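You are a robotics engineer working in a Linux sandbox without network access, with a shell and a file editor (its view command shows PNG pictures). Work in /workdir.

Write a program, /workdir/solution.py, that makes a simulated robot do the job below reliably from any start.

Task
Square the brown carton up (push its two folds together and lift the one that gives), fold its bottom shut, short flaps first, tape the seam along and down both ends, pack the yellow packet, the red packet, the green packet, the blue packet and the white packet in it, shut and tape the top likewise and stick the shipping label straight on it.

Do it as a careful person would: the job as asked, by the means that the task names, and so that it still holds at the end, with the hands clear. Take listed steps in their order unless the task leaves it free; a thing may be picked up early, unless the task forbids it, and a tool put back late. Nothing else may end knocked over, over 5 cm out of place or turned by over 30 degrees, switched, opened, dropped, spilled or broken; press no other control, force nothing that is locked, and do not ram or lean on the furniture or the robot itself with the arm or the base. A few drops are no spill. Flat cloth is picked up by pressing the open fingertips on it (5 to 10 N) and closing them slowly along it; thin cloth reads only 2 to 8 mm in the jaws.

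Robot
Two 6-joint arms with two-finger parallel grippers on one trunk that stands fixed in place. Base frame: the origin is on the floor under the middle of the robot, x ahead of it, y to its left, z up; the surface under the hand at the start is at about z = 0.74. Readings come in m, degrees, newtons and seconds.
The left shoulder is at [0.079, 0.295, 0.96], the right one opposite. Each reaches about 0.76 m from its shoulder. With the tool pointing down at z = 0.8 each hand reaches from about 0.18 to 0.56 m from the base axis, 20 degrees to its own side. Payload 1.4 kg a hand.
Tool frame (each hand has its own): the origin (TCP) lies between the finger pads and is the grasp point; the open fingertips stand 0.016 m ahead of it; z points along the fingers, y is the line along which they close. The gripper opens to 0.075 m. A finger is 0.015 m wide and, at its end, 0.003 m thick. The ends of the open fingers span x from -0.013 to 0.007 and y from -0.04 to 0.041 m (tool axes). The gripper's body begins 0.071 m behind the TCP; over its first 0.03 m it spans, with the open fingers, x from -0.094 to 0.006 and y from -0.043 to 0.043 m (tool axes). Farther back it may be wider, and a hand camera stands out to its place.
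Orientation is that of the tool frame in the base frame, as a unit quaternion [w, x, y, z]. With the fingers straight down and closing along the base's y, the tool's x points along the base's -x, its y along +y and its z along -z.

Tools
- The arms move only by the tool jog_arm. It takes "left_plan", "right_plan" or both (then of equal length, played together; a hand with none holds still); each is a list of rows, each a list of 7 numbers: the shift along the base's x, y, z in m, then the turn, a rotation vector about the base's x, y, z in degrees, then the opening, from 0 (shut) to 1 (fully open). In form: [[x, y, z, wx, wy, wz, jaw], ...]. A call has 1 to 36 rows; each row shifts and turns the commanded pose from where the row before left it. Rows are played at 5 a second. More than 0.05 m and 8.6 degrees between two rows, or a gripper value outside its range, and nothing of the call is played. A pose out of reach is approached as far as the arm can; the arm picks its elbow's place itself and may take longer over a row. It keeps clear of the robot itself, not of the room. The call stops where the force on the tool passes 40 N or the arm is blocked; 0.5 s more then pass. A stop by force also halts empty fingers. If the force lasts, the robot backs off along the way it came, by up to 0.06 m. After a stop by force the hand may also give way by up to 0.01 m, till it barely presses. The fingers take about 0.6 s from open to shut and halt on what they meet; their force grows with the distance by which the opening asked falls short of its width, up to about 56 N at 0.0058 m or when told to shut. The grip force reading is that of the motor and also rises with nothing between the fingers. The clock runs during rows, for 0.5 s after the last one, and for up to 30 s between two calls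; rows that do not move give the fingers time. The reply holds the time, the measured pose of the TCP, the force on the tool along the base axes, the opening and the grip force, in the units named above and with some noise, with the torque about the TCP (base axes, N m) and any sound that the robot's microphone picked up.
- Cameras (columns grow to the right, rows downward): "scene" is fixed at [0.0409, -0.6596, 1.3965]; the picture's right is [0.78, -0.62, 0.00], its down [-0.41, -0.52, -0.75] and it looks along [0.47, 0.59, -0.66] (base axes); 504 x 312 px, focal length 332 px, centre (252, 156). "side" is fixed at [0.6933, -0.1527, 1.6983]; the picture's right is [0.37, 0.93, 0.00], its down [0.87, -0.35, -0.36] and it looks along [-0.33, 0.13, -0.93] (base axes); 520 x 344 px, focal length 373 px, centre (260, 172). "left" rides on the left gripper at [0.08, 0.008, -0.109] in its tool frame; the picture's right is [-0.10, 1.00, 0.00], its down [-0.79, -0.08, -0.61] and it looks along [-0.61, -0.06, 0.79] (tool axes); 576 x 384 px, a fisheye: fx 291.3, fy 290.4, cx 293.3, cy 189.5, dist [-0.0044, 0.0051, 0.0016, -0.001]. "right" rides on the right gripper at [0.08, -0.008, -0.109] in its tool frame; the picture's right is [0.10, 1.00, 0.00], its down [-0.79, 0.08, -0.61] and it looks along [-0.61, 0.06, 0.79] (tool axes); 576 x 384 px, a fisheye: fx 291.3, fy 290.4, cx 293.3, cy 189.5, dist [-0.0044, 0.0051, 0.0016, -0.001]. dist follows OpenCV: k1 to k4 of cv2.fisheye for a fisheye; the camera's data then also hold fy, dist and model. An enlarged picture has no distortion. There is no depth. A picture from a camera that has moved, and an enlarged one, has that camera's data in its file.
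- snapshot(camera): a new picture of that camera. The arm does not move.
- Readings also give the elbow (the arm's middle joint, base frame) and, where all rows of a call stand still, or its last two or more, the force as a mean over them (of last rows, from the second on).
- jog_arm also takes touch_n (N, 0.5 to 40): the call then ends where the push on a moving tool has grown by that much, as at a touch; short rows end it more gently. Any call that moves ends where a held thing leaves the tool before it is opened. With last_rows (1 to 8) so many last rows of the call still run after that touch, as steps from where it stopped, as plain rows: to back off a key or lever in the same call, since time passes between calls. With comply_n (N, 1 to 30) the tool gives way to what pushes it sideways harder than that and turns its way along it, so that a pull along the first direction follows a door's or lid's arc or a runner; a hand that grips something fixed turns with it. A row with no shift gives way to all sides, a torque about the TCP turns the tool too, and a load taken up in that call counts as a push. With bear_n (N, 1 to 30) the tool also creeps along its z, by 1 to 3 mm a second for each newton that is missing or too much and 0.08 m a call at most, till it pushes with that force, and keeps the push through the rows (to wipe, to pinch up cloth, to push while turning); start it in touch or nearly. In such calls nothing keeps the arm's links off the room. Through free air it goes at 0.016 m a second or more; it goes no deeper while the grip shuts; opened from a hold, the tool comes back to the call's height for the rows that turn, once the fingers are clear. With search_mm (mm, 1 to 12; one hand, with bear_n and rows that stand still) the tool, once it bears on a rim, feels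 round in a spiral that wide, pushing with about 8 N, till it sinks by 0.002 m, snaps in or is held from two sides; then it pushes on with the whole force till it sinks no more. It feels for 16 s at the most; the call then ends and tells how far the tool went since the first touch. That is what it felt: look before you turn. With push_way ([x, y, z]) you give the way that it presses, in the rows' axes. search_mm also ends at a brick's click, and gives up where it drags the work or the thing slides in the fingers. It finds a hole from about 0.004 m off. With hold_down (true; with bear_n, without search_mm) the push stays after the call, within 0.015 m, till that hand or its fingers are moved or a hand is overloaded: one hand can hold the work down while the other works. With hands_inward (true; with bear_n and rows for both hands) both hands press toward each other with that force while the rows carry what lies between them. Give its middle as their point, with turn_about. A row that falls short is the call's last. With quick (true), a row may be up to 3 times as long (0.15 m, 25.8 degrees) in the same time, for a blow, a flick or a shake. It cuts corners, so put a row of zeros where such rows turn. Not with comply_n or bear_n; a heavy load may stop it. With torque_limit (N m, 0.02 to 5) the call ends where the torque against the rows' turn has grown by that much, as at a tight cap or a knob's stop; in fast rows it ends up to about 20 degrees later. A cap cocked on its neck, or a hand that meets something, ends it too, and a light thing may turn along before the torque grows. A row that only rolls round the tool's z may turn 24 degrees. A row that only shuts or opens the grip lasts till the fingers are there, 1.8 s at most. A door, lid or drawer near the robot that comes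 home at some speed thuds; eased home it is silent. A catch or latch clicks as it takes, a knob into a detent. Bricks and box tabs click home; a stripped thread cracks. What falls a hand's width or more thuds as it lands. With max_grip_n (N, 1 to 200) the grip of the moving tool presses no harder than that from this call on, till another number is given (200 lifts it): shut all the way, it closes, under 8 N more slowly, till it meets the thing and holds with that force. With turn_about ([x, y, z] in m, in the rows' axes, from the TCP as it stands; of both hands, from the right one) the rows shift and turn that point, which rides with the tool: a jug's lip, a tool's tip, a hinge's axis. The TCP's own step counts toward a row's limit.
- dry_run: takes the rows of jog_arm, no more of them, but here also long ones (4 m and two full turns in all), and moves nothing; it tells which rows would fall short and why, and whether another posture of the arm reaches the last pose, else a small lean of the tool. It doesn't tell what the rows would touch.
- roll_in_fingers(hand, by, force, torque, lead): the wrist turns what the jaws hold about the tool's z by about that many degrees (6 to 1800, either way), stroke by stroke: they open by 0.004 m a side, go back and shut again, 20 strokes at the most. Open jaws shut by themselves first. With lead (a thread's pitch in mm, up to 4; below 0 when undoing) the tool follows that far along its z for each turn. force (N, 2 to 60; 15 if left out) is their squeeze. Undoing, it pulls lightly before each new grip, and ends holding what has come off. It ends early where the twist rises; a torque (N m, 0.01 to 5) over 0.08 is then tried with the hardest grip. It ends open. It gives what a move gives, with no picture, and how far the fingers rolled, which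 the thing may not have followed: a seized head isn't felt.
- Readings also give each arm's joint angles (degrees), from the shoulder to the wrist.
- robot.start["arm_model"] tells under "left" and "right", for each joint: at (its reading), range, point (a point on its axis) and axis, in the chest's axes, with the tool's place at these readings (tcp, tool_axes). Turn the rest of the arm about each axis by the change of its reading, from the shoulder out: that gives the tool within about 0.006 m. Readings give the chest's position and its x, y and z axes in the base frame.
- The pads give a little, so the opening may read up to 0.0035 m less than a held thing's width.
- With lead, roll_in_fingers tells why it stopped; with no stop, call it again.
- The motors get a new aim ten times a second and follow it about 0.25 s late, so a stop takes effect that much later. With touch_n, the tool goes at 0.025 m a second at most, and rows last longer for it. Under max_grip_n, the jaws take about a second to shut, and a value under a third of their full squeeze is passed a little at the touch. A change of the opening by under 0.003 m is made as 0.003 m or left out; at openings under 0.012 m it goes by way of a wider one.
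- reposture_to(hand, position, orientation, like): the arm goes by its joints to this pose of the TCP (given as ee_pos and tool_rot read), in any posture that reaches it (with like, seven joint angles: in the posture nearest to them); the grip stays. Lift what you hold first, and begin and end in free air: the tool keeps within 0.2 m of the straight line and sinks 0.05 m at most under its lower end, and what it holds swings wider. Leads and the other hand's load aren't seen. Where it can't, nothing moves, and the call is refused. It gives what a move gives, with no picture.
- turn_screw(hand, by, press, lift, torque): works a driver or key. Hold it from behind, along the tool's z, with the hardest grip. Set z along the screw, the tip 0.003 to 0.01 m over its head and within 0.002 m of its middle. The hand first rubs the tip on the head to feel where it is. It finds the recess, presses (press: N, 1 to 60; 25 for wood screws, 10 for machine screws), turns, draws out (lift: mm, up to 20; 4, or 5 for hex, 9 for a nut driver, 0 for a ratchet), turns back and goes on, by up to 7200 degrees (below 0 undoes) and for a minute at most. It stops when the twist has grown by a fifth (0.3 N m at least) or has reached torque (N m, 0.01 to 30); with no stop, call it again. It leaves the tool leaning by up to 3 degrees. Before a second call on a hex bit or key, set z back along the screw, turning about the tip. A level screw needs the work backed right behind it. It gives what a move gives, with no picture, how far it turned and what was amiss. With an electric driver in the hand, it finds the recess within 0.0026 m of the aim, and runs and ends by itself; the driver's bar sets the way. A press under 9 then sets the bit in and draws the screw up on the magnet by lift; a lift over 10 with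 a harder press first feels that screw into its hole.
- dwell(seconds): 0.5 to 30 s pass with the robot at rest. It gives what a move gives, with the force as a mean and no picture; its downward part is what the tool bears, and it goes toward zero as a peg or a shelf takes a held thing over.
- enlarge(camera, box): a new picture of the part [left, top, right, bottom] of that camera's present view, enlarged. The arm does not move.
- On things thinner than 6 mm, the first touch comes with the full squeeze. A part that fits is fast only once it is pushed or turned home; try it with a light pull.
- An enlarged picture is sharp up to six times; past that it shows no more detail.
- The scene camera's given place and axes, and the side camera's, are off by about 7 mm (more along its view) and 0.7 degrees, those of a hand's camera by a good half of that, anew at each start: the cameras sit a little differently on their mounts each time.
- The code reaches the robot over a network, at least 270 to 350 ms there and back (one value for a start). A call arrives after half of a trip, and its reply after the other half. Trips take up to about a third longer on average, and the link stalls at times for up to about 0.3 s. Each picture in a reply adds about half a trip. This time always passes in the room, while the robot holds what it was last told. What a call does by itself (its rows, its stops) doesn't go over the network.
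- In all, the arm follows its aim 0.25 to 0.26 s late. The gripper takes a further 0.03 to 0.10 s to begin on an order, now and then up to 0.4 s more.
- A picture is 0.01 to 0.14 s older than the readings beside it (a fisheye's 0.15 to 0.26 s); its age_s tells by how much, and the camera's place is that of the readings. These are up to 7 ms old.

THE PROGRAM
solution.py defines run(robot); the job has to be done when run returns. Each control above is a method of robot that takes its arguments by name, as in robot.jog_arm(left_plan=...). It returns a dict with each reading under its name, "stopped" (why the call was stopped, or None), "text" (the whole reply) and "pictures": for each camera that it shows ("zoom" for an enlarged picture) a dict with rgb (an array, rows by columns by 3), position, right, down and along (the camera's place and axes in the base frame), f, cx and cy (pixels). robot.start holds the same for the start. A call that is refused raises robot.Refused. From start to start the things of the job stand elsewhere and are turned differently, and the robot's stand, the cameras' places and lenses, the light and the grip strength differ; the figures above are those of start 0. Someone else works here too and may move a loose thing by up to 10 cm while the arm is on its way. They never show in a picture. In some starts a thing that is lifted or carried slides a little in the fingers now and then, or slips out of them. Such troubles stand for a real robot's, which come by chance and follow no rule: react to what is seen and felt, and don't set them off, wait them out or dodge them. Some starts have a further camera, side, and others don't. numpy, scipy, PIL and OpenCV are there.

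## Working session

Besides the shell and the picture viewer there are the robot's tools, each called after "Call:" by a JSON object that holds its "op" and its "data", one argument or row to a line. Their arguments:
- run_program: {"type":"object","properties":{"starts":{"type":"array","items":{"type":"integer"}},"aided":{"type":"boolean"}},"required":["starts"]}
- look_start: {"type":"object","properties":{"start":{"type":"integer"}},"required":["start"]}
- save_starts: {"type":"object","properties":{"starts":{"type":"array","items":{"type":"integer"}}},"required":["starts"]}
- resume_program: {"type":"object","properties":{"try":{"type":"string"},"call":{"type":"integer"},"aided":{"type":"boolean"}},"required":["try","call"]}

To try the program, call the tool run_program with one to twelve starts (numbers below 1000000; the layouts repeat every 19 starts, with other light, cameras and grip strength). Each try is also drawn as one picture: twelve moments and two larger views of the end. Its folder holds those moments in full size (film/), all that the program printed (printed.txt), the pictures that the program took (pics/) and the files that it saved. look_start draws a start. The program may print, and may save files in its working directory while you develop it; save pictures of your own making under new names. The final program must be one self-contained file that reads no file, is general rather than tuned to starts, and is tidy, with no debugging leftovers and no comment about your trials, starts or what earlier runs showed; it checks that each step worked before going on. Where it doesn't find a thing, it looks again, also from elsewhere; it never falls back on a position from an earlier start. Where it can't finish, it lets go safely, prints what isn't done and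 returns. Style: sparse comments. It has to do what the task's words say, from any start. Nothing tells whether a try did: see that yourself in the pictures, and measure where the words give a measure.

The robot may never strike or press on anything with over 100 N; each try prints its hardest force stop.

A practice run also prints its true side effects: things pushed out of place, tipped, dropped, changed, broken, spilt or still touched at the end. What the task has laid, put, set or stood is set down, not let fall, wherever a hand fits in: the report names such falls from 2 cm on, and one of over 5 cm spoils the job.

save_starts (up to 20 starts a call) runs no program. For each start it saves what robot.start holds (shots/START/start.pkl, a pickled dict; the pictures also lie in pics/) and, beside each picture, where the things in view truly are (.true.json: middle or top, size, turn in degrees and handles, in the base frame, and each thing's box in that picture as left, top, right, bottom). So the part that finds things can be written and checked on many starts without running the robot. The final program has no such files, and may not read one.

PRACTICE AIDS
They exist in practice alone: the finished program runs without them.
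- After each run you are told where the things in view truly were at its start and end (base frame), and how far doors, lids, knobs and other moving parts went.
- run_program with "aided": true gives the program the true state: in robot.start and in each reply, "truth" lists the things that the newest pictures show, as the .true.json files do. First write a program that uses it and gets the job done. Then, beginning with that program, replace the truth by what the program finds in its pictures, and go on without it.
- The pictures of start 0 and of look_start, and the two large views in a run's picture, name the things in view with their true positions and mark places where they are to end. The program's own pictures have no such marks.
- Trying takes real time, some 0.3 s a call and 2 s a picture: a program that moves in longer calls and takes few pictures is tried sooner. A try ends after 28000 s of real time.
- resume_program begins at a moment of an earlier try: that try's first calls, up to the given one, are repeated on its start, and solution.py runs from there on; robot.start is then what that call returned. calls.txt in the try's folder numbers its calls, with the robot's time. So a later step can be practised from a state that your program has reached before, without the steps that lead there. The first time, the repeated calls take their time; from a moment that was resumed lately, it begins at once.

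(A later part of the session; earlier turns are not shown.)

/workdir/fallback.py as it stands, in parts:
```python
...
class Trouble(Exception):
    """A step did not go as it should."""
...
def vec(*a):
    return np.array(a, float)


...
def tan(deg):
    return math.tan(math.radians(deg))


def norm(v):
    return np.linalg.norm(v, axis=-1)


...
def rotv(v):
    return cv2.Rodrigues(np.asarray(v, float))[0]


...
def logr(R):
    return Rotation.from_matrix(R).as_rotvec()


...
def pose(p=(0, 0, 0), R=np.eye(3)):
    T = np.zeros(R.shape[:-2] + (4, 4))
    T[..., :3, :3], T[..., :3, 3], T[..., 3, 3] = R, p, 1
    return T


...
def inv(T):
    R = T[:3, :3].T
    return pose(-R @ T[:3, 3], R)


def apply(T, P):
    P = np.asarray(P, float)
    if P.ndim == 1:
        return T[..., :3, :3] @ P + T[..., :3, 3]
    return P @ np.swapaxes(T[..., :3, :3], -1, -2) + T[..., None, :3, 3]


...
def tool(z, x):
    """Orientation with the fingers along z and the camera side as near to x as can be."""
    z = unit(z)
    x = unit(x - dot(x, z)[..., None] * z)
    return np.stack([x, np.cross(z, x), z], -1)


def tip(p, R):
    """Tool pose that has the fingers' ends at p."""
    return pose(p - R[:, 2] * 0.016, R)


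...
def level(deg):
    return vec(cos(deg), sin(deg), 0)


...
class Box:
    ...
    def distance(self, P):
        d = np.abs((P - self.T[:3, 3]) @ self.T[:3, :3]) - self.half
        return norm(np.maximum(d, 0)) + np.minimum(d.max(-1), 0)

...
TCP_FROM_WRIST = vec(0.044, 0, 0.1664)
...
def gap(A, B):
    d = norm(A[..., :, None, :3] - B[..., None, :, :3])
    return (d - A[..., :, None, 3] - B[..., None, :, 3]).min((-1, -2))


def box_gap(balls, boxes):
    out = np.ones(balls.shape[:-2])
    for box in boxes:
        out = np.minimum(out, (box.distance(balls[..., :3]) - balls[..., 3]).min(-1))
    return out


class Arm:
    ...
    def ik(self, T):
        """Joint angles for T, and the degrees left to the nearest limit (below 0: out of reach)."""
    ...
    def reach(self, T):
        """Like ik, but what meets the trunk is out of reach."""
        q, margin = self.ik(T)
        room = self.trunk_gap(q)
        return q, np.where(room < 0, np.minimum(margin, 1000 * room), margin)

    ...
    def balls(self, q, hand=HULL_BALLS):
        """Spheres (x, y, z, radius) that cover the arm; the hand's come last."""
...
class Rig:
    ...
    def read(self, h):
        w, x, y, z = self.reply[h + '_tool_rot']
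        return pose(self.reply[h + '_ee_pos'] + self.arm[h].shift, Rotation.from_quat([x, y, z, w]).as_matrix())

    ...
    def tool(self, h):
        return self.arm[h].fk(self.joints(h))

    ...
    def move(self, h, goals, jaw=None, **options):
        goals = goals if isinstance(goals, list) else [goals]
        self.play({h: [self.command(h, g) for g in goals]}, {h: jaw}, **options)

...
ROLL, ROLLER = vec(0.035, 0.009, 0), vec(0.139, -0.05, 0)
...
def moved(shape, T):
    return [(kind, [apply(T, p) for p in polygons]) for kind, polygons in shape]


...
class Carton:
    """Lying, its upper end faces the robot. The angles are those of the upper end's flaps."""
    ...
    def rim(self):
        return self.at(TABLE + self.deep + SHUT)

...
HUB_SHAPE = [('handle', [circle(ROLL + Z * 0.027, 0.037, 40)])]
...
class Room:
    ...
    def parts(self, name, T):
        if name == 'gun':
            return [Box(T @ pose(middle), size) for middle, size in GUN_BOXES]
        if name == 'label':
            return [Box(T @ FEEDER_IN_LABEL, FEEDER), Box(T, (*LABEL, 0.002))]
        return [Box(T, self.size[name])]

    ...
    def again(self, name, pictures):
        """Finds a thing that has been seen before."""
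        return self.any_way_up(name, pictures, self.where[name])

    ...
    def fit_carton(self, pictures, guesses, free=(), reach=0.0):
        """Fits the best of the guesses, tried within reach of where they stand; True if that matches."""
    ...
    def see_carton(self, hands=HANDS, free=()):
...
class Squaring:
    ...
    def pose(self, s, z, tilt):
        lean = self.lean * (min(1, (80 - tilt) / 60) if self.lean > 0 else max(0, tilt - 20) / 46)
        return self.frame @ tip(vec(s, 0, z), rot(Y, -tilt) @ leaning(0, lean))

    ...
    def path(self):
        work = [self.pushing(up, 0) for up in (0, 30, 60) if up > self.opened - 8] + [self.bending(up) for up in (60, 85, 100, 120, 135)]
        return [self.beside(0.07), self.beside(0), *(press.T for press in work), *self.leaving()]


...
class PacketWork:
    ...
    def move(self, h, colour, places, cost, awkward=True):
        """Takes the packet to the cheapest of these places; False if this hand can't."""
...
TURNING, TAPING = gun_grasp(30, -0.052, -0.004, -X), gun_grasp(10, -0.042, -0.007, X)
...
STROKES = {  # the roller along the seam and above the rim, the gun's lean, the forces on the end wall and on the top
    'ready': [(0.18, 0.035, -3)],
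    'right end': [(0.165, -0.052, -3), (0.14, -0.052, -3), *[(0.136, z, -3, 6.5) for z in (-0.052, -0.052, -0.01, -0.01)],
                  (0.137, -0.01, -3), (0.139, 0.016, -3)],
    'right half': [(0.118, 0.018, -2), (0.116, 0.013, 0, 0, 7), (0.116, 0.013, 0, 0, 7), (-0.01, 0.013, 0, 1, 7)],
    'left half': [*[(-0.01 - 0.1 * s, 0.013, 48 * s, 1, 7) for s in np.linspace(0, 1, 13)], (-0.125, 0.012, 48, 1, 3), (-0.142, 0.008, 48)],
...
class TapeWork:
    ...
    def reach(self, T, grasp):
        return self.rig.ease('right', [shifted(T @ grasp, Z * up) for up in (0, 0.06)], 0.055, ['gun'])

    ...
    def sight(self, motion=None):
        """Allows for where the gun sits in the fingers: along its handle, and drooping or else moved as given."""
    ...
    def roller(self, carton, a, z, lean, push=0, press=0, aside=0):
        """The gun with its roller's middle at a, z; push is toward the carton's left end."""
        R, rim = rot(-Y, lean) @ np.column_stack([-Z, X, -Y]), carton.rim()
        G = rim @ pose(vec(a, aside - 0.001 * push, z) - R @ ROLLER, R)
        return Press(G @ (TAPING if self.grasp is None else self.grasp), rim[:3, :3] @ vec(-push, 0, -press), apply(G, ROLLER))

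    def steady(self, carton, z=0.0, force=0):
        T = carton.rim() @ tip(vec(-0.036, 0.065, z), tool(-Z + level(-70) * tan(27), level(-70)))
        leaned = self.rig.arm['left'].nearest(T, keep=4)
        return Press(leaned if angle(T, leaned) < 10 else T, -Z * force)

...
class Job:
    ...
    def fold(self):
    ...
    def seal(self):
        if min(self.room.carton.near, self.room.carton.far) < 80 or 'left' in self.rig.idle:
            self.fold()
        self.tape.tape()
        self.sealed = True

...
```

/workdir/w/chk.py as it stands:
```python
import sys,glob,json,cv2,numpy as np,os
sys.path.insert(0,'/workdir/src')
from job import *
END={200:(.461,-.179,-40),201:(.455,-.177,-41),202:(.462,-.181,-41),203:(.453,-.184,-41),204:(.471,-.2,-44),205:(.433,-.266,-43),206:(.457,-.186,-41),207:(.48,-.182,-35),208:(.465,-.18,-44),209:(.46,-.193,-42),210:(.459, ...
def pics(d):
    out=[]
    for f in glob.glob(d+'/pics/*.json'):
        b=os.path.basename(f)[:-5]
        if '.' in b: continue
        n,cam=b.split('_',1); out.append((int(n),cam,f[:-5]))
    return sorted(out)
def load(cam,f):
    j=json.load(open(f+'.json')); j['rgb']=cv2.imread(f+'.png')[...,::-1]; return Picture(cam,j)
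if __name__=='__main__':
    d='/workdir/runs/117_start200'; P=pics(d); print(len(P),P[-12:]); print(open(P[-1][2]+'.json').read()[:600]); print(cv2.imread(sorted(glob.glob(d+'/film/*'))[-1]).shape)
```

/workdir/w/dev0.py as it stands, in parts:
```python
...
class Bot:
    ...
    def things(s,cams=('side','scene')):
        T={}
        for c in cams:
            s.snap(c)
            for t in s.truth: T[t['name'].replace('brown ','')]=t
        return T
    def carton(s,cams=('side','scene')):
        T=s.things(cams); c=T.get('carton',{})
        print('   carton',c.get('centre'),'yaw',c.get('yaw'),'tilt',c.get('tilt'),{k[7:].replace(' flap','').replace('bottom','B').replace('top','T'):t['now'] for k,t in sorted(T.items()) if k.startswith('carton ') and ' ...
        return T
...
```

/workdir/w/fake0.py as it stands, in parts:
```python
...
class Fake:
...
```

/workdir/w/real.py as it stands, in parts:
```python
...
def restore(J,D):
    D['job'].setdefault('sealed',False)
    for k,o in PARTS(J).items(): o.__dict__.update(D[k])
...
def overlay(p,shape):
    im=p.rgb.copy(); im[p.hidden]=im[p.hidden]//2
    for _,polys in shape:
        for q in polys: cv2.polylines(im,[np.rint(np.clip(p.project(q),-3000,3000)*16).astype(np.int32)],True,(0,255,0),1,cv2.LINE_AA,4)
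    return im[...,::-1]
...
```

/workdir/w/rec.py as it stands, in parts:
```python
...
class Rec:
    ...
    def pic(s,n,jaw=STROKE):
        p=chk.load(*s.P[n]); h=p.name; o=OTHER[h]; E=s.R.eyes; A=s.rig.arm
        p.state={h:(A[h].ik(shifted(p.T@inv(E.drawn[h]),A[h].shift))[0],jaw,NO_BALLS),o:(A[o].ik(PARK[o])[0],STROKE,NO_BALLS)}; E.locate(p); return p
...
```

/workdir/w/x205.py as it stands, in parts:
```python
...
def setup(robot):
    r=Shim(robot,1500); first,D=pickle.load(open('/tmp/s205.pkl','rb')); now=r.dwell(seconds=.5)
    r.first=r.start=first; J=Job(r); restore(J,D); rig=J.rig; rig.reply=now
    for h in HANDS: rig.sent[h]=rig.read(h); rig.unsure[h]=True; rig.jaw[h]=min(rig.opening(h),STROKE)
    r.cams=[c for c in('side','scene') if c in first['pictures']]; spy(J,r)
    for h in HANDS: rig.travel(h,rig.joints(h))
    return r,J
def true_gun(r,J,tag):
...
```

View /tmp/a.jpg

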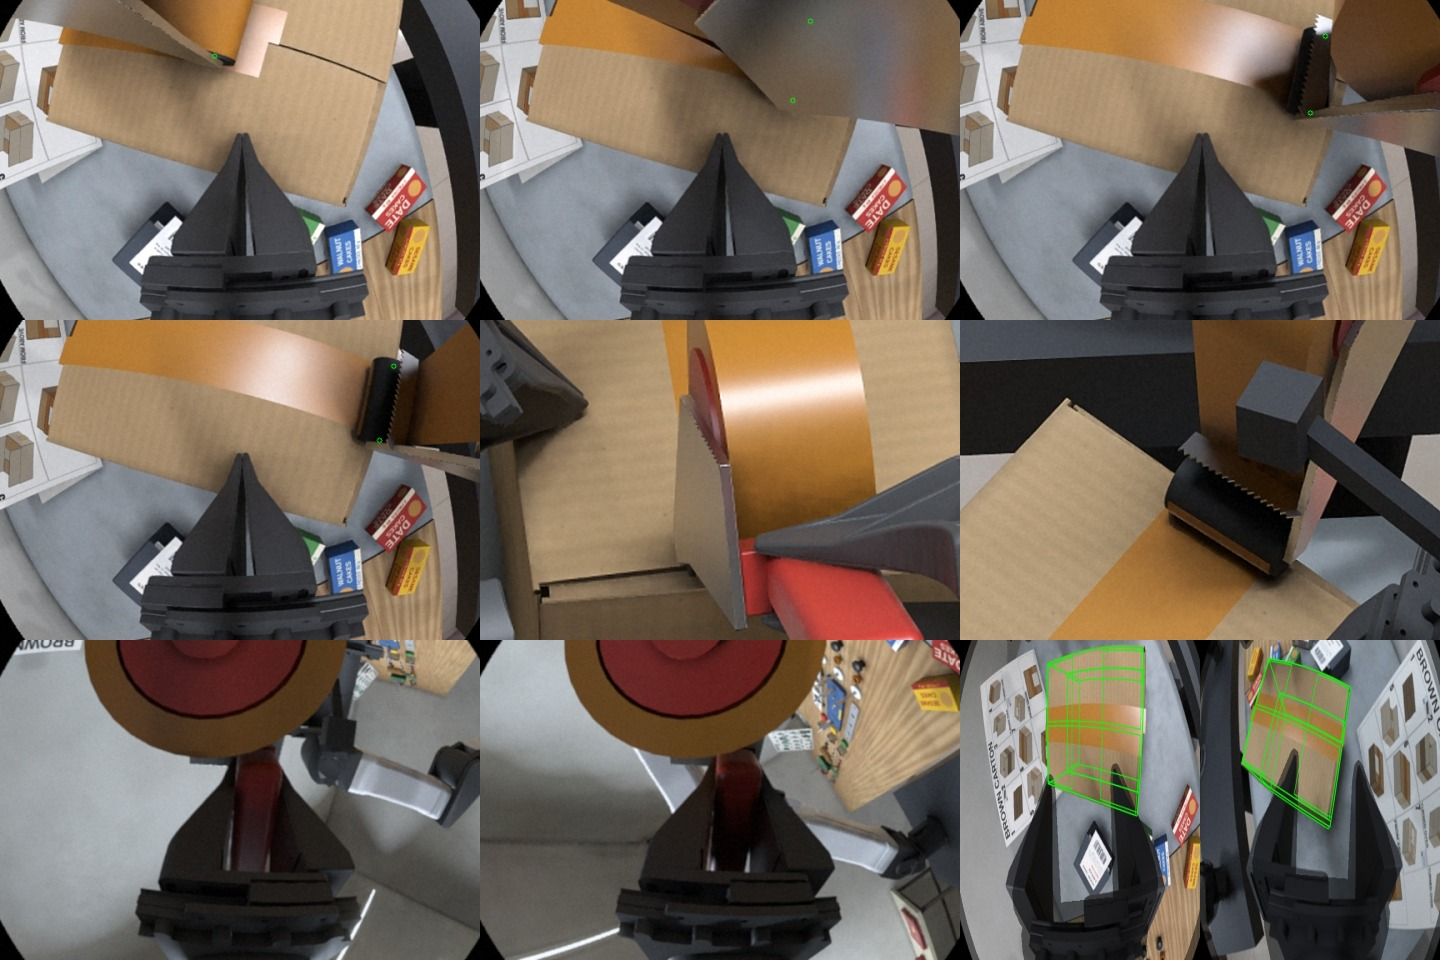

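```bash
cd /workdir/w; python3 - <<'E'
from rec import *
first,D=pickle.load(open('/tmp/s205.pkl','rb')); F=Fake(0); F.start=first; J=Job(F); real.restore(J,D); tp=J.tape; A=J.rig.arm
for x,y,yaw in((.399,-.174,-39),(.397,-.176,-42),(.408,-.189,-40),(.398,-.172,-43),(.407,-.187,-39),(.417,-.2,-36),(.42,-.15,-41)):
    c=Carton(x,y,yaw,standing=True,near=90,far=90,ends=90); L=A['left'].balls(A['left'].ik(tp.steady(c).T)[0])
    T=np.array([tp.roller(c,*r,aside=.003).T for r in STROKES['left half']]); q,m=A['right'].ik(T)
    w=T[:,:3,3]-T[:,:3,:3]@TCP_FROM_WRIST-A['right'].base
    print((x,y,yaw),'gap',np.round([1000*box_gap(L,J.room.parts('gun',t@inv(TAPING))) for t in T[::2]]),'wrist r',(1000*norm(w[::2,:2])).round(),'margin',m[::2].round(),'dJ1',np.diff(q[:,0]).max().round(1))
E
cat > ../solution.py <<'E'
import sys; sys.path.insert(0,'/workdir/w')
from x205 import *
def run(robot):
    r,J=setup(robot); tp=J.tape; rig=J.rig; sk=tp.stroke; t0=time.time()
    rows=STROKES['left half']
    def trial(aside,step,press):
        rig.heard.clear(); sk('right half',aside); rig.heard.clear()
        rig.move('right',[tp.roller(J.room.carton,*row[:4],*[f*press/7 for f in row[4:]],aside=aside) for row in rows],step=step,turn=4)
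        print('TRIAL aside',aside,'step',step,'press',press,rig.heard,'real %.0f'%(time.time()-t0)); rig.heard.clear()
        rig.move('right',[tp.roller(J.room.carton,*row) for row in ((-.142,.04,48),(-.05,.05,15),(.118,.04,0))],step=.03,turn=6); print('     back',rig.heard)
    def stroke(name,aside=0):
        v=sk(name,aside)
        if name=='away':
            for a in ((.003,.008,7),(.009,.008,7),(.015,.008,7),(-.003,.008,7),(-.009,.008,7),(.009,.004,7),(.015,.004,7),(-.009,.004,7),(.003,.008,4),(.003,.008,10)):
                trial(*a)
            true_gun(r,J,'e')
            raise Trouble('enough')
        return v
    tp.stroke=stroke
    try: J.room.see_carton(); J.fold(); J.seal()
    except Trouble as e: print('TROUBLE',e)
E
```

```text
(0.399, -0.174, -39) gap [17.  4.  4.  4.  4. 19. 38. 60.] wrist r [255. 218. 188. 169. 165. 175. 195. 215.] margin [41. 47. 43. 39. 35. 32. 29. 31.] dJ1 8.6
(0.397, -0.176, -42) gap [17.  4.  4.  4.  4. 19. 38. 60.] wrist r [246. 212. 186. 172. 173. 187. 209. 230.] margin [45. 46. 42. 39. 36. 33. 31. 34.] dJ1 8.4
(0.408, -0.189, -40) gap [17.  4.  4.  4.  4. 19. 38. 60.] wrist r [262. 223. 191. 169. 162. 169. 187. 206.] margin [39. 48. 43. 39. 35. 31. 28. 30.] dJ1 8.7
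(0.398, -0.172, -43) gap [17.  4.  4.  4.  4. 19. 38. 60.] wrist r [245. 213. 189. 177. 180. 195. 219. 240.] margin [47. 46. 43. 39. 37. 34. 33. 35.] dJ1 8.2
(0.407, -0.187, -39) gap [17.  4.  4.  4.  4. 19. 38. 60.] wrist r [263. 224. 191. 168. 160. 166. 183. 202.] margin [39. 48. 43. 39. 35. 31. 28. 29.] dJ1 8.8
(0.417, -0.2, -36) gap [19.  3.  3.  3.  3. 17. 36. 60.] wrist r [281. 238. 199. 168. 149. 145. 156. 172.] margin [33. 40. 44. 39. 34. 30. 25. 26.] dJ1 9.4
(0.42, -0.15, -41) gap [17.  4.  4.  4.  4. 19. 38. 60.] wrist r [273. 241. 217. 204. 204. 214. 233. 251.] margin [49. 50. 46. 42. 39. 36. 34. 37.] dJ1 7.1
```

Call:
{"op": "resume_program", "data": {
  "try": "117_start205",
  "call": 391,
  "aided": true
}}

```text
start 205: the program ran to its end; ended at 1203 s after 131 calls; force stops 0; side effects: ct carton back bottom is still touched; ct gun is still touched; picture: runs/121_start205/film.png
truly, at the start (base frame, m): brown carton middle [0.329, -0.232, 0.742], turned -90.0 degrees; yellow packet middle [0.262, -0.025, 0.757], turned -30.0 degrees; brown carton inside top [0.284, -0.232, 0.828], turned -90.0 degrees; red packet middle [0.251, 0.091, 0.757], turned 23.0 degrees; green packet middle [0.4, -0.004, 0.757], turned 168.0 degrees; blue packet middle [0.362, 0.136, 0.757], turned -102.0 degrees; white packet middle [0.517, -0.177, 0.757], turned 84.0 degrees; shipping label middle [0.577, 0.002, 0.815], turned -72.0 degrees; brown carton left wall middle [0.328, -0.197, 0.749], turned to 2.0 degrees (shut 90.0, open 0.0); brown carton left bottom flap middle [0.239, -0.197, 0.749], turned to 0.0 degrees (shut 90.0, open 0.0); brown carton front bottom flap middle [0.235, -0.232, 0.742], turned to 0.0 degrees (shut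 90.0, open 0.0); brown carton left top flap middle [0.418, -0.196, 0.749], turned to 0.0 degrees (shut 90.0, open 0.0); brown carton front top flap middle [0.423, -0.231, 0.742], turned to 0.0 degrees (shut 90.0, open 0.0); brown carton back wall middle [0.33, -0.402, 0.752], turned to 178.0 degrees (shut 90.0, open 0.0); brown carton back bottom flap middle [0.236, -0.402, 0.752], turned to 0.0 degrees (shut 90.0, open 0.0); brown carton back top flap middle [0.424, -0.401, 0.752], turned to 0.0 degrees (shut 90.0, open 0.0)
truly, at the end (base frame, m): brown carton middle [0.329, -0.239, 0.876], turned -41.0 degrees; yellow packet middle [0.251, 0.197, 0.757], turned 59.0 degrees; brown carton inside top [0.386, -0.174, 0.921], turned -41.0 degrees; red packet middle [0.251, 0.091, 0.757], turned 23.0 degrees; green packet middle [0.426, 0.074, 0.757], turned -141.0 degrees; blue packet middle [0.362, 0.136, 0.757], turned -102.0 degrees; white packet middle [0.504, 0.148, 0.757], turned 139.0 degrees; shipping label middle [0.577, 0.002, 0.815], turned -72.0 degrees; brown carton back bottom flap middle [0.42, -0.145, 0.927], turned to 90.3 degrees (shut 90.0, open 0.0); red tape gun middle [0.52, -0.29, 1.111], turned 9.0 degrees; brown carton left bottom flap middle [0.329, -0.125, 0.923], turned to 90.0 degrees (shut 90.0, open 0.0); brown carton back wall middle [0.448, -0.113, 0.876], turned to 92.3 degrees (shut 90.0, open 0.0); brown carton front bottom flap middle [0.357, -0.206, 0.927], turned to 90.2 degrees (shut 90.0, open 0.0); brown carton left wall middle [0.297, -0.095, 0.876], turned to 87.7 degrees (shut 90.0, open 0.0); brown carton right bottom flap middle [0.449, -0.226, 0.923], turned to 90.0 degrees (shut 90.0, open 0.0); brown carton back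 top flap middle [0.448, -0.113, 0.783], turned to 1.1 degrees (shut 90.0, open 0.0)
truly, parts that move: brown carton left wall turns from 90 (shut) to 0 (open) degrees: 2 at the start, 2 to 87.8 on the way, 87.7 at the end; brown carton left bottom flap turns from 90 (shut) to 0 (open) degrees: 0 at the start, 0 to 90.1 on the way, 90 at the end; brown carton front bottom flap turns from 90 (shut) to 0 (open) degrees: 0 at the start, 0 to 90.4 on the way, 90.2 at the end; brown carton left top flap turns from 90 (shut) to 0 (open) degrees: 0 at the start, 0 to 1.2 on the way, 1.2 at the end; brown carton front top flap turns from 90 (shut) to 0 (open) degrees: 0 at the start, 0 to 1.9 on the way, 1.9 at the end; brown carton back wall turns from 90 (shut) to 0 (open) degrees: 178 at the start, 92.2 to 178 on the way, 92.3 at the end; brown carton back bottom flap turns from 90 (shut) to 0 (open) degrees: 0 at the start, 0 to 90.3 on the way, 90.3 at the end; brown carton back top flap turns from 90 (shut) to 0 (open) degrees: 0 at the start, -1.4 to 1.6 on the way, 1.1 at the end
```

```bash
cd /workdir; cp solution.py /tmp/x2.py; cp fallback.py solution.py; cat $(ls -d runs/12?_start205 | tail -1)/log.txt | cut -c1-200
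```

```text
  #11 fit True q0.86 (0.415 -0.188 -36 sh0 S e90 n90 f90) err[ 4 -1 -1] dyaw-0.5 tilt90 bB=90 bW=92 fB=90 lB=90 lW=88 rB=90 rW=88 cpu0.1
  #23 fit True q0.89 (0.402 -0.175 -42 sh0 S e90 n90 f90) err[ 5  0 -1] dyaw-0.4 tilt90 bB=90 bW=92 fB=90 lB=90 lW=88 rB=90 rW=88 cpu0.1
  #29 fit True q0.95 (0.405 -0.176 -42 sh0 S e90 n90 f90) err[ 8 -1 -1] dyaw0.4 tilt90 bB=90 bW=92 fB=90 lB=90 lW=88 rB=90 rW=88 cpu0.1
  #38 fit True q0.75 (0.397 -0.174 -42 sh0 S e90 n90 f90) err[ 1  2 -1] dyaw-0.1 tilt90 bB=90 bW=92 fB=90 lB=90 lW=88 rB=90 rW=88 cpu0.1
  #41 see gun True [ 0.374 -0.625] err[ 5 -1  0] dyaw0.2
   sight droop 0.4 shift [0.9 0.  3. ]
   sight droop 4.0 shift [1.8 0.  3. ]
      roller right end [rip, rip rip] a142 w3 z21 lean-2 side-0 yaw0 F[-8. -3. -9.] tq[ 0.04 -0.14 -0.03] o0.0217
      roller right half [rip, rip, rip, rip] a-10 w2 z14 lean-0 side-0 yaw1 F[5. 2. 5.] tq[-0.02  0.21  0.07] o0.0217
   sight droop 3.9 shift [1.4 0.  3. ]
      roller left half [rip, rip, rip, rip, rip] a-138 w1 z8 lean49 side1 yaw1 F[ 4. -3. -7.] tq[-0.14  0.1   0.09] o0.0217
      roller corner [] a-142 w1 z-10 lean49 side1 yaw0 F[ 1. -0. -0.] tq[-0.12  0.16  0.1 ] o0.0217
      roller left end [rip, rip] a-122 w4 z-56 lean48 side-0 yaw-3 F[-6. -3.  0.] tq[-0.07  0.9  -0.11] o0.0217
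   >> 961s ['heard: snap']
      roller cut [snap] a-168 w7 z-37 lean30 side-0 yaw1 F[ 4. -3. -8.] tq[0.02 0.2  0.14] o0.0217
      roller away [] a105 w2 z63 lean0 side-0 yaw-1 F[ -6.  -2. -10.] tq[ 0.05  0.   -0.08] o0.0217
      roller right half [rip, rip, rip] a-10 w2 z13 lean-0 side0 yaw1 F[ 1. -2. -1.] tq[-0.04  0.09  0.15] o0.0217
TRIAL aside 0.003 step 0.008 press 7 ['rip, rip, rip, rip'] real 436
   >> 987s ['heard: snap']
     back ['snap']
      roller right half [rip, rip, rip] a-7 w13 z18 lean0 side-1 yaw1 F[4. 1. 7.] tq[-0.25  0.29  0.11] o0.0217
TRIAL aside 0.009 step 0.008 press 7 ['rip'] real 498
   >> 1007s ['heard: snap']
     back ['snap']
   >> 1013s ['heard: rip, snap']
      roller right half [rip, snap] a-2 w21 z18 lean1 side-1 yaw1 F[4. 3. 6.] tq[-0.1   0.03  0.11] o0.0217
TRIAL aside 0.015 step 0.008 press 7 ['rip'] real 559
   >> 1028s ['heard: snap']
     back ['snap']
      roller right half [rip, rip, rip] a-5 w1 z17 lean1 side-1 yaw1 F[4. 0. 8.] tq[-0.33  0.28  0.12] o0.0217
TRIAL aside -0.003 step 0.008 press 7 ['rip, rip, rip, rip', 'rip'] real 622
   >> 1048s ['heard: snap']
     back ['snap']
      roller right half [rip, rip, rip] a-6 w-5 z18 lean1 side-1 yaw1 F[4. 2. 6.] tq[-0.07  0.21  0.11] o0.0217
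TRIAL aside -0.009 step 0.008 press 7 ['rip, rip, rip, rip, rip', 'rip'] real 681
   >> 1068s ['heard: snap']
     back ['snap']
   >> 1074s ['heard: rip, snap']
      roller right half [rip, snap] a-1 w16 z17 lean1 side-1 yaw1 F[4. 1. 8.] tq[-0.29  0.18  0.1 ] o0.0217
TRIAL aside 0.009 step 0.004 press 7 ['rip'] real 768
   >> 1096s ['heard: snap']
     back ['snap']
      roller right half [] a-1 w22 z17 lean1 side-1 yaw1 F[4. 2. 6.] tq[-0.13  0.14  0.07] o0.0217
TRIAL aside 0.015 step 0.004 press 7 ['rip'] real 856
   >> 1125s ['heard: snap']
     back ['snap']
      roller right half [rip, rip, rip] a-4 w-4 z18 lean1 side-1 yaw1 F[4. 1. 6.] tq[-0.03  0.21  0.06] o0.0217
TRIAL aside -0.009 step 0.004 press 7 ['rip, rip, rip', 'rip, rip', 'rip'] real 946
   >> 1154s ['heard: snap']
     back ['snap']
      roller right half [rip, rip, rip] a-4 w8 z17 lean1 side-1 yaw1 F[3. 0. 7.] tq[-0.26  0.23  0.11] o0.0217
TRIAL aside 0.003 step 0.008 press 4 ['rip, rip, rip, rip'] real 1011
   >> 1174s ['heard: snap']
     back ['snap']
      roller right half [rip, rip, rip] a-3 w7 z17 lean1 side-1 yaw0 F[ 2. -2.  3.] tq[-0.18  0.12  0.09] o0.0217
TRIAL aside 0.003 step 0.008 press 10 ['rip, rip, rip, rip, rip', 'rip'] real 1074
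   >> 1195s ['heard: snap']
     back ['snap']
         gun {'centre': [0.52, -0.29, 1.111], 'yaw': 9.0, 'tilt': 90, 'foot_top_z': [0.957, 1.265], 'handles': [[0.507, -0.279, 1.204]]} in believed gun [ 1.1 -4.7  3.5]
          err[ 9  3 -1] dyaw-1.1 tilt90 bB=90 bW=92 fB=90 lB=90 lW=88 rB=90 [-13.   4.  90.  22.  33. -22.] [ 0.4 -1.1  0.9 -1.9 -1.6 -1.6]
TROUBLE enough
```

```bash
cd /workdir/w; cat > s205.py <<'E'
from rec import *
import things as th
first,D=pickle.load(open('/tmp/s205.pkl','rb')); r=Rec.__new__(Rec); F=Fake(0); F.start=first; J=r.J=Job(F); real.restore(J,D); r.R=J.room; r.rig=J.rig
r.P={n:(c,f) for n,c,f in chk.pics('/workdir/runs/117_start205')}; tp=J.tape; E=J.room.eyes
def last(n):
    p=json.load(open(r.P[n][1]+'.json'))['position']
    return max(m for m in r.P if n<=m<n+9 and r.P[m][0]=='right' and norm(vec(*json.load(open(r.P[m][1]+'.json'))['position'])-p)<.004)
f0=th.fit; Q=[]
def fit(*a,**k): v=f0(*a,**k); Q.append(v[1]); return v
th.fit=fit; rows=[]
for ns in((392,399,414),(482,488,503),(556,563,577),(679,686,700),(765,771,786),(865,872,886)):
    tp.grasp=TAPING; s=''; ims=[]
    for k,n in enumerate(ns):
        p=r.pic(last(n),.0217); E.take=lambda *a:p; T=p.T@inv(E.mount['right']); J.rig.tool=lambda h:T
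        tp.sight((lambda v:pose(Z*v/1000)) if k==0 else None)
        d=tp.grasp@inv(TAPING); s+=' | %d droop %.1f shift %s q%.2f roller%s'%(n,np.degrees(-logr(d[:3,:3])[1]),(1000*(tp.grasp-TAPING)[:3,3]).round(1),Q[-1],(1000*apply(inv(tp.grasp),ROLLER)).round())
        ims.append(cv2.resize(real.overlay(p,moved(HUB_SHAPE,T@inv(tp.grasp)))[:200,60:520],None,fx=1,fy=1))
    print(s); rows.append(np.hstack(ims))
cv2.imwrite('/tmp/a.jpg',np.clip(np.vstack(rows)*1.3,0,255).astype(np.uint8),[1,90])
E
python3 s205.py
```

```text
 | 392 droop -0.0 shift [1.4 0.  2.8] q0.85 roller[178.  33.  27.] | 399 droop 1.2 shift [1.6 0.  2.8] q0.86 roller[177.  33.  31.] | 414 droop -0.0 shift [0.9 0.  2.8] q0.80 roller[178.  33.  27.]
 | 482 droop -0.0 shift [2.3 0.  2.6] q0.88 roller[177.  33.  27.] | 488 droop -0.8 shift [1.4 0.  2.6] q0.87 roller[178.  33.  24.] | 503 droop -0.8 shift [1.4 0.  2.6] q0.80 roller[178.  33.  24.]
 | 556 droop -0.0 shift [2.5 0.  2.1] q0.85 roller[177.  33.  26.] | 563 droop 0.7 shift [2.6 0.  2.1] q0.86 roller[176.  33.  28.] | 577 droop 0.1 shift [2.2 0.  2.1] q0.80 roller[177.  33.  27.]
 | 679 droop -0.0 shift [3.8 0.  1.7] q0.74 roller[175.  33.  26.] | 686 droop 1.7 shift [4.3 0.  1.7] q0.81 roller[174.  33.  31.] | 700 droop 1.5 shift [4.2 0.  1.7] q0.83 roller[174.  33.  30.]
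 | 765 droop -0.0 shift [2.8 0.  2.2] q0.86 roller[176.  33.  26.] | 771 droop 0.5 shift [2.6 0.  2.2] q0.88 roller[176.  33.  28.] | 786 droop -0.2 shift [-1.   0.   2.2] q0.83 roller[180.  33.  26.]
 | 865 droop -0.0 shift [2.7 0.  2.7] q0.85 roller[176.  33.  27.] | 872 droop 0.8 shift [2.9 0.  2.7] q0.88 roller[176.  33.  29.] | 886 droop 0.1 shift [2.4 0.  2.7] q0.81 roller[177.  33.  27.]
```

View /tmp/a.jpg

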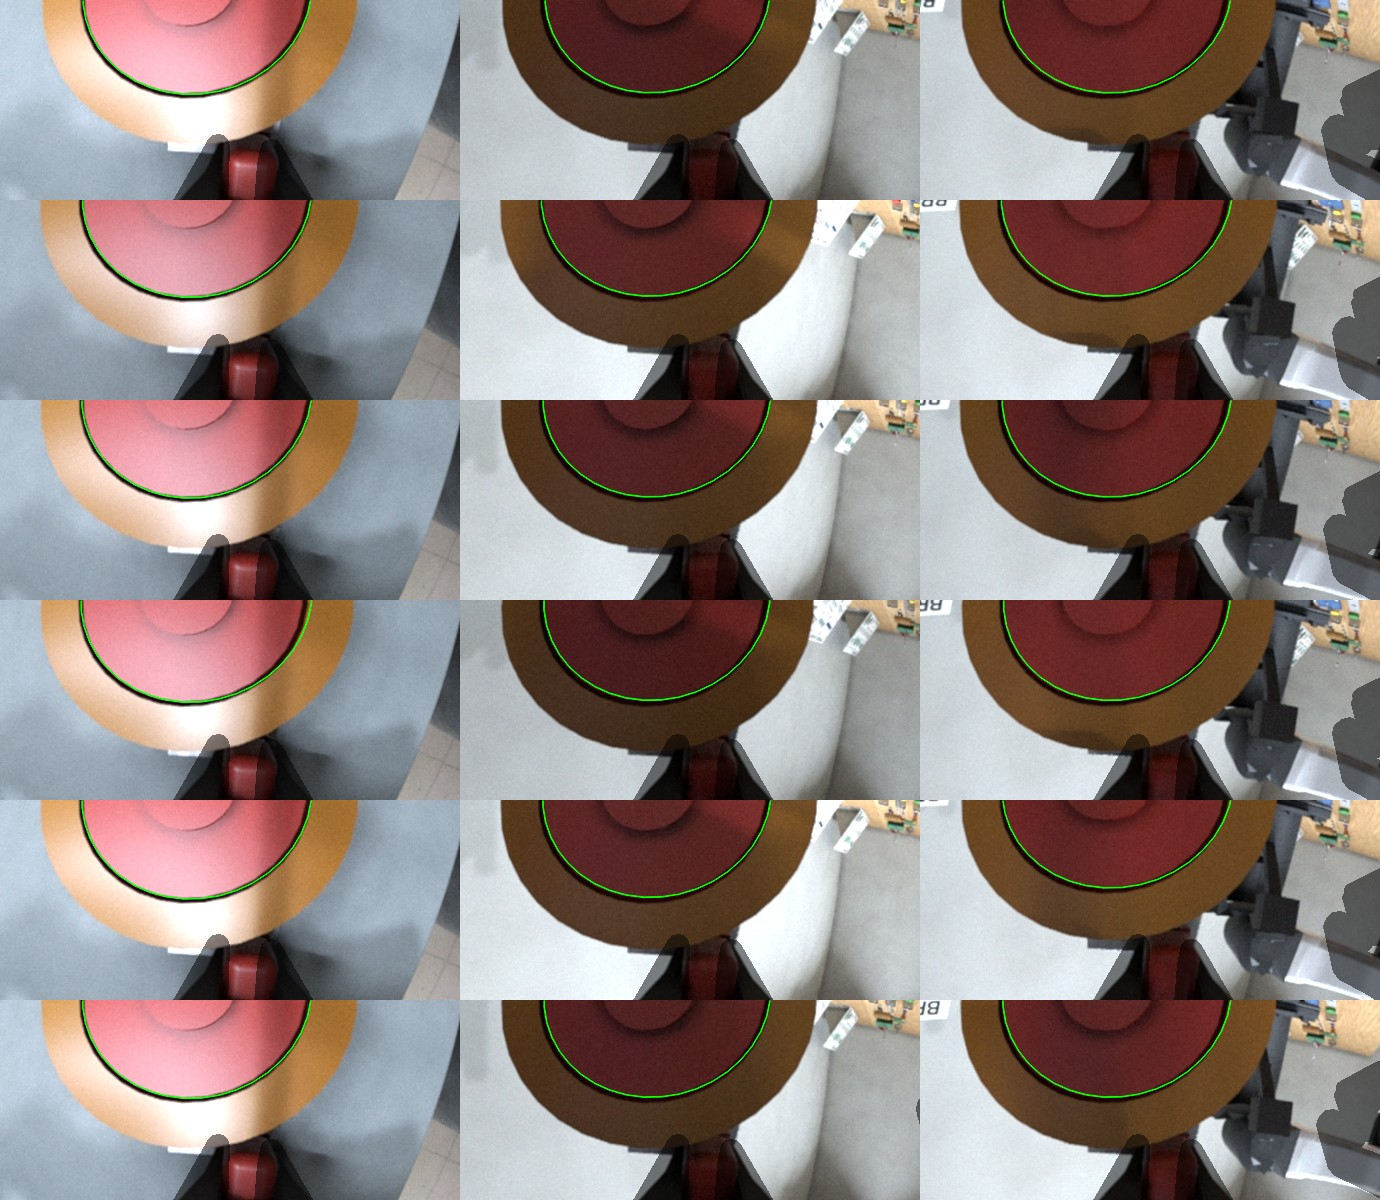

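```bash
cd /workdir/w; cat > s205b.py <<'E'
exec(open('s205.py').read().split('for ns in((392')[0])
R=J.room; c=R.carton; R.rig.things.pop('white')
for cs_,gn,ns in(((373,376),386,(392,399,414)),((468,471),476,(482,488,503)),((544,547),550,(556,563,577)),((667,670),673,(679,686,700)),((753,756),759,(765,771,786)),((853,856),859,(865,872,886))):
    P=[r.pic(last(n)) for n in cs_]
    R.fit_carton(P,[c],(),.03); R.again('gun',[r.pic(last(gn),.055)]); s=real.cs(R.carton)[:18]
    for k,n in enumerate(ns):
        p=r.pic(last(n),.0217); E.take=lambda *a:p; T=p.T@inv(E.mount['right']); J.rig.tool=lambda h:T
        if k==0: tp.grasp=pose(TAPING[:3, 3], rotv(Y * logr((inv(R.where['gun']) @ T @ inv(TAPING))[:3, :3])) @ TAPING[:3, :3])
        b=apply(inv(R.carton.rim())@T@inv(tp.grasp),ROLLER)*1000
        tp.sight((lambda v:pose(Z*v/1000)) if k==0 else None)
        d=tp.grasp@inv(TAPING); s+=' | droop %.1f'%np.degrees(-logr(d[:3,:3])[1])
        if k: G=inv(R.carton.rim())@T@inv(tp.grasp); s+=' before%s after%s side%.1f yaw%.1f'%(b.round(),(apply(G,ROLLER)*1000).round(),np.degrees(np.arcsin(G[2,2])),np.degrees(np.arcsin(G[0,2])))
    print(s)
A=J.rig.arm; L=A['left'].balls(A['left'].ik(tp.steady(c).T)[0]); tp.grasp=None
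for row in STROKES['left half'][:10:2]:
    G=tp.roller(c,*row,aside=.003).T@inv(TAPING); d=np.array([b.distance(L[:,:3])-L[:,3] for b in R.parts('gun',G)]); i,j=np.unravel_index(d.argmin(),d.shape)
    print(np.round(row,3),'box',i,'ball',j-15,(1000*apply(inv(c.rim()),L[j,:3])).round(),(1000*apply(inv(G),L[j,:3])).round(),(1000*np.sort(d.min(0))[:3]).round())
E
python3 s205b.py; grep -h "roller left half\|roller right half\|roller left end" ../runs/114_start*/log.txt ../runs/106_start*/log.txt ../runs/103_start*/log.txt | grep "left half" | sed 's/\] a.*//' | awk '{print gsub(/rip/,"")}' | sort | uniq -c; grep -H "TROUBLE tap" ../runs/114_start*/log.txt ../runs/106_start*/log.txt ../runs/103_start*/log.txt | cut -c1-130; sed -n '/def hold_flaps/,/def fold_sides/p' ../solution.py
```

```text
(0.399 -0.174 -40  | droop 0.5 | droop 1.5 before[174.   2.  35.] after[174.   5.  35.] side-0.6 yaw-0.7 | droop -0.4 before[-10.   6.  12.] after[-10.   0.  11.] side2.6 yaw0.2
(0.397 -0.177 -43  | droop 0.2 | droop 0.9 before[172.   2.  34.] after[172.   4.  34.] side-0.1 yaw-0.5 | droop 0.1 before[-13.   6.  13.] after[-13.   4.  12.] side1.5 yaw0.7
(0.408 -0.189 -40  | droop 0.1 | droop 0.7 before[170.   7.  36.] after[170.   9.  36.] side0.1 yaw0.2 | droop 0.1 before[-14.  10.  12.] after[-13.   8.  12.] side1.6 yaw1.2
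(0.398 -0.174 -42  | droop 0.2 | droop 1.8 before[174.   8.  36.] after[174.  13.  36.] side-1.2 yaw-0.5 | droop 1.7 before[-11.  13.  13.] after[-11.  13.  13.] side0.5 yaw0.1
(0.407 -0.187 -39  | droop 0.1 | droop 0.7 before[171.   7.  35.] after[171.   8.  35.] side-0.1 yaw-0.5 | droop -0.0 before[-10.  11.  15.] after[-10.   8.  11.] side1.1 yaw0.4
(0.417 -0.200 -36  | droop 0.0 | droop 1.3 before[171.   4.  37.] after[171.   8.  37.] side-0.8 yaw-0.8 | droop 0.4 before[-18.   6.  12.] after[-18.   3.  12.] side2.2 yaw-0.0
[-0.01   0.013  0.     1.     7.   ] box 0 ball 11 [-31.  52. 160.] [ -8. -71. -50.] [17. 32. 39.]
[-0.027  0.013  8.     1.     7.   ] box 0 ball 11 [-31.  52. 160.] [ -7. -34. -50.] [ 4. 29. 36.]
[-0.043  0.013 16.     1.     7.   ] box 0 ball 11 [-31.  52. 160.] [  1.   2. -50.] [ 4. 29. 36.]
[-0.06   0.013 24.     1.     7.   ] box 0 ball 11 [-31.  52. 160.] [ 17.  36. -50.] [ 4. 29. 36.]
[-0.077  0.013 32.     1.     7.   ] box 0 ball 11 [-31.  52. 160.] [ 39.  66. -50.] [ 4. 31. 36.]
      1 3
     11 4
     60 5
../runs/114_start63/log.txt:!! TROUBLE taping the top : stopped in row 5 (right hand): the held thing left the tool; the commanded
../runs/114_start65/log.txt:!! TROUBLE taping the bottom : the tape does not take on the left end ['seal:82', 'tape:413', 'require
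../runs/114_start65/log.txt:!! TROUBLE taping the top : the tape does not take on the left end ['seal:82', 'tape:413', 'require:27
../runs/114_start65/log.txt:!! TROUBLE taping the top : the carton is in no place to tape it ['seal:81', 'fold:73', 'place_for:270
../runs/106_start42/log.txt:!! TROUBLE taping the bottom : the tape does not take on the left end ['seal:79', 'tape:382', 'require
../runs/106_start44/log.txt:!! TROUBLE taping the top : the tape does not cover the seam ['seal:79', 'tape:384', 'require:26'] cal
../runs/106_start44/log.txt:!! TROUBLE taping the top : the tape does not cover the seam ['seal:79', 'tape:384', 'require:26'] cal
../runs/106_start44/log.txt:!! TROUBLE taping the top : the tape does not cover the seam ['seal:79', 'tape:384', 'require:26'] cal
../runs/106_start50/log.txt:!! TROUBLE taping the bottom : the tape does not cover the seam ['seal:79', 'tape:384', 'require:26'] 
../runs/106_start55/log.txt:!! TROUBLE taping the bottom : the tape does not take on the left end ['seal:79', 'tape:382', 'require
../runs/103_start26/log.txt:!! TROUBLE taping the bottom : stopped in row 13 (right hand): the held thing left the tool; the comma
../runs/103_start26/log.txt:!! TROUBLE taping the bottom : there is no room to move the tape gun ['seal:78', 'fold:73', 'bring:284
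../runs/103_start26/log.txt:!! TROUBLE taping the bottom : there is no room to move the tape gun ['seal:78', 'fold:73', 'bring:284
../runs/103_start26/log.txt:!! TROUBLE taping the bottom : there is no room to move the tape gun ['seal:78', 'fold:73', 'bring:284
../runs/103_start36/log.txt:!! TROUBLE taping the bottom : the tape does not take on the left end ['seal:79', 'tape:370', 'require
../runs/103_start36/log.txt:!! TROUBLE taping the top : the tape does not take on the left end ['seal:79', 'tape:370', 'require:26
    def hold_flaps(self):
        """One open finger of the left hand takes the far flap down, the other takes over the near one."""
        rig, room, jaw = self.rig, self.room, 0.055
        arc = [self.finger('left', -0.085, 0.087 - jaw / 2 - 0.06 * sin(up), 0.005 + 0.06 * cos(up), 28, 0) for up in (20, 35, 50, 70, 90)]
        rig.travel('left', shifted(arc[0], Z * 0.03), jaw)
        rig.move('left', arc + [Press(arc[-1], -Z * 16)], step=0.01, hold=1)
        room.put_carton(replace(room.carton, far=90))
        rig.move('right', [self.holder(0.085, -0.036, 0.03, 15, 20), self.holder(0.1, -0.03, 0.07, 15, 20)])
        require(self.height('left', FINGERTIP + np.outer((-1, 1), Y * jaw / 2)).max() < 0.011, 'the flaps are not flat under the fingers')

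    def fold_sides(self):
```

```bash
cd /workdir/w; cat > s205c.py <<'E'
from rec import *
first,D=pickle.load(open('/tmp/s205.pkl','rb')); F=Fake(0); F.start=first; J=Job(F); tp=J.tape; A=J.rig.arm
cart=[Carton(x,y,yaw,standing=True,near=90,far=90,ends=90,floored=fl) for fl,xs in((False,(.39,.42)),(True,(.42,.445))) for x in xs for y in(-.15,-.19) for yaw in(-36,-45)]
rows=sum([STROKES[k] for k in('left half','corner','left end','cut')],[])+[(-.17,.04,30),(-.11,.05,22),(-.05,.06,15),(0,.06,10)]
for w,tilt,hd in((.065,27,-70),(.072,27,-70),(.065,33,-70),(.07,31,-70),(.07,33,-70),(.072,35,-70),(.065,27,-60),(.07,27,-55),(.07,31,-60),(.07,31,-80)):
    g=[];m=[];hh=[]
    for c in cart:
        T=c.rim() @ tip(vec(-0.036, w, 0), tool(-Z + level(hd) * tan(tilt), level(hd))); q,mm=A['left'].reach(T); L=A['left'].balls(q); m.append(int(mm))
        P=np.array([tp.roller(c,*r,aside=.003).T for r in rows])
        g.append(min(1000*box_gap(L,J.room.parts('gun',t@inv(TAPING))) for t in P)); hh.append(1000*gap(A['right'].balls(A['right'].ik(P)[0]),L).min())
    print((w,tilt,hd),'gun gap %.0f hands %.0f'%(min(g),min(hh)),'margins',m)
print(q.round())
E
python3 s205c.py; grep -h "roller left end" ../runs/114_start*/log.txt | cut -c1-110
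```

```text
(0.065, 27, -70) gun gap -1 hands 26 margins [7, 11, 2, 1, 9, -5, 5, -27, 9, 20, 5, 0, 11, -3, 6, -25]
(0.072, 27, -70) gun gap 6 hands 30 margins [8, 10, 3, 0, 10, -7, 6, -29, 10, 19, 6, -2, 11, -6, 7, -27]
(0.065, 33, -70) gun gap 16 hands 36 margins [7, 15, 3, 10, 10, 1, 5, -18, 10, 21, 5, 5, 11, 0, 7, -19]
(0.07, 31, -70) gun gap 15 hands 36 margins [8, 13, 3, 6, 10, -2, 6, -22, 10, 21, 6, 2, 12, -2, 7, -23]
(0.07, 33, -70) gun gap 20 hands 40 margins [8, 14, 3, 9, 10, 0, 6, -19, 10, 22, 6, 4, 12, -1, 8, -21]
(0.072, 35, -70) gun gap 27 hands 46 margins [9, 15, 4, 11, 11, 1, 6, -17, 11, 22, 6, 5, 13, -1, 8, -20]
(0.065, 27, -60) gun gap 4 hands 27 margins [-4, 6, -9, 2, -2, 8, -6, 3, -2, 8, -6, 4, 0, 10, -4, 6]
(0.07, 27, -55) gun gap 10 hands 31 margins [-10, 1, -14, -3, -7, 3, -12, 0, -7, 3, -12, 0, -6, 5, -10, 0]
(0.07, 31, -60) gun gap 19 hands 37 margins [-3, 7, -8, 3, -1, 9, -6, 5, -1, 9, -6, 5, 0, 11, -4, 7]
(0.07, 31, -80) gun gap 8 hands 32 margins [15, -9, 12, -28, 5, -36, -12, -58, 22, -11, 12, -33, 7, -38, -12, -60]
[32. 80. 14. 87. 59. 87.]
      roller left end [rip, rip] a-126 w1 z-59 lean49 side0 yaw-2 F[-4. -2.  0.] tq[-0.09  0.85 -0.05] o0.0218
      roller left end [rip, rip, snap, rip] a-132 w-2 z-64 lean48 side1 yaw-2 F[-4. -3.  0.] tq[-0.19  1.01 -0
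      roller left end [rip, rip] a-124 w1 z-59 lean49 side0 yaw-2 F[-5. -2.  0.] tq[-0.1   0.83  0.  ] o0.0217
      roller left end [rip, rip, snap, rip] a-128 w0 z-64 lean48 side1 yaw-2 F[-8. -2.  2.] tq[-0.25  0.98 -0.
      roller left end [rip, rip] a-124 w-1 z-60 lean48 side1 yaw-3 F[-5. -2.  2.] tq[-0.21  0.95 -0.12] o0.021
      roller left end [rip, rip, snap, rip] a-128 w-4 z-65 lean48 side1 yaw-2 F[-6. -1.  2.] tq[-0.24  0.96 -0
      roller left end [rip, rip] a-124 w1 z-58 lean48 side0 yaw-3 F[-5. -2.  1.] tq[-0.11  0.87 -0.1 ] o0.0219
      roller left end [rip, snap, rip] a-126 w4 z-63 lean47 side-0 yaw-2 F[-8. -1.  2.] tq[-0.14  1.09 -0.19] 
      roller left end [rip, rip] a-122 w-3 z-57 lean49 side1 yaw-3 F[-3. -1. -0.] tq[-0.14  0.82 -0.06] o0.021
      roller left end [rip, rip] a-123 w2 z-58 lean49 side1 yaw-3 F[-4. -1.  0.] tq[-0.13  0.87 -0.1 ] o0.0218
      roller left end [rip, rip, snap, rip] a-127 w-3 z-63 lean48 side1 yaw-2 F[-3. -1.  2.] tq[-0.17  0.94  0
      roller left end [rip, rip] a-123 w0 z-56 lean49 side1 yaw-3 F[-4. -1. -0.] tq[-0.08  0.79 -0.09] o0.0218
      roller left end [rip] a-122 w-4 z-56 lean50 side1 yaw-3 F[-4. -1.  1.] tq[-0.1   0.69 -0.01] o0.0220
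      roller left end [rip, rip] a-123 w1 z-56 lean49 side0 yaw-3 F[-6. -1. -1.] tq[-0.05  0.82 -0.13] o0.0220
      roller left end [rip] a-132 w11 z-57 lean47 side1 yaw-2 F[-8. -1.  2.] tq[-0.22  0.99 -0.1 ] o0.0220
      roller left end [rip, rip, snap, rip] a-126 w-2 z-55 lean47 side1 yaw-1 F[-7. -1.  1.] tq[-0.22  1.04 -0
      roller left end [rip, rip] a-123 w-2 z-56 lean49 side1 yaw-3 F[-5. -2. -1.] tq[-0.07  0.85 -0.09] o0.021
      roller left end [rip, rip, snap, rip] a-131 w-3 z-62 lean48 side1 yaw-1 F[-6. -1.  2.] tq[-0.17  1.06 -0
      roller left end [rip, rip] a-125 w-3 z-56 lean49 side0 yaw-3 F[-6. -2.  1.] tq[-0.09  0.84 -0.08] o0.021
      roller left end [rip, rip, snap, rip] a-129 w1 z-59 lean48 side0 yaw-2 F[-8. -2.  2.] tq[-0.13  0.99 -0.
      roller left end [rip, rip] a-124 w0 z-59 lean49 side1 yaw-3 F[-4. -1.  1.] tq[-0.12  0.78  0.06] o0.0220
      roller left end [rip, rip, snap, rip] a-128 w6 z-61 lean47 side1 yaw-2 F[-7. -1.  2.] tq[-0.28  1.09 -0.
      roller left end [rip, rip] a-125 w-4 z-59 lean49 side1 yaw-3 F[-3. -1.  1.] tq[-0.09  0.8  -0.1 ] o0.021
      roller left end [rip, rip, snap, rip] a-130 w-1 z-60 lean48 side0 yaw-3 F[-8. -1.  2.] tq[-0.14  1.   -0
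```

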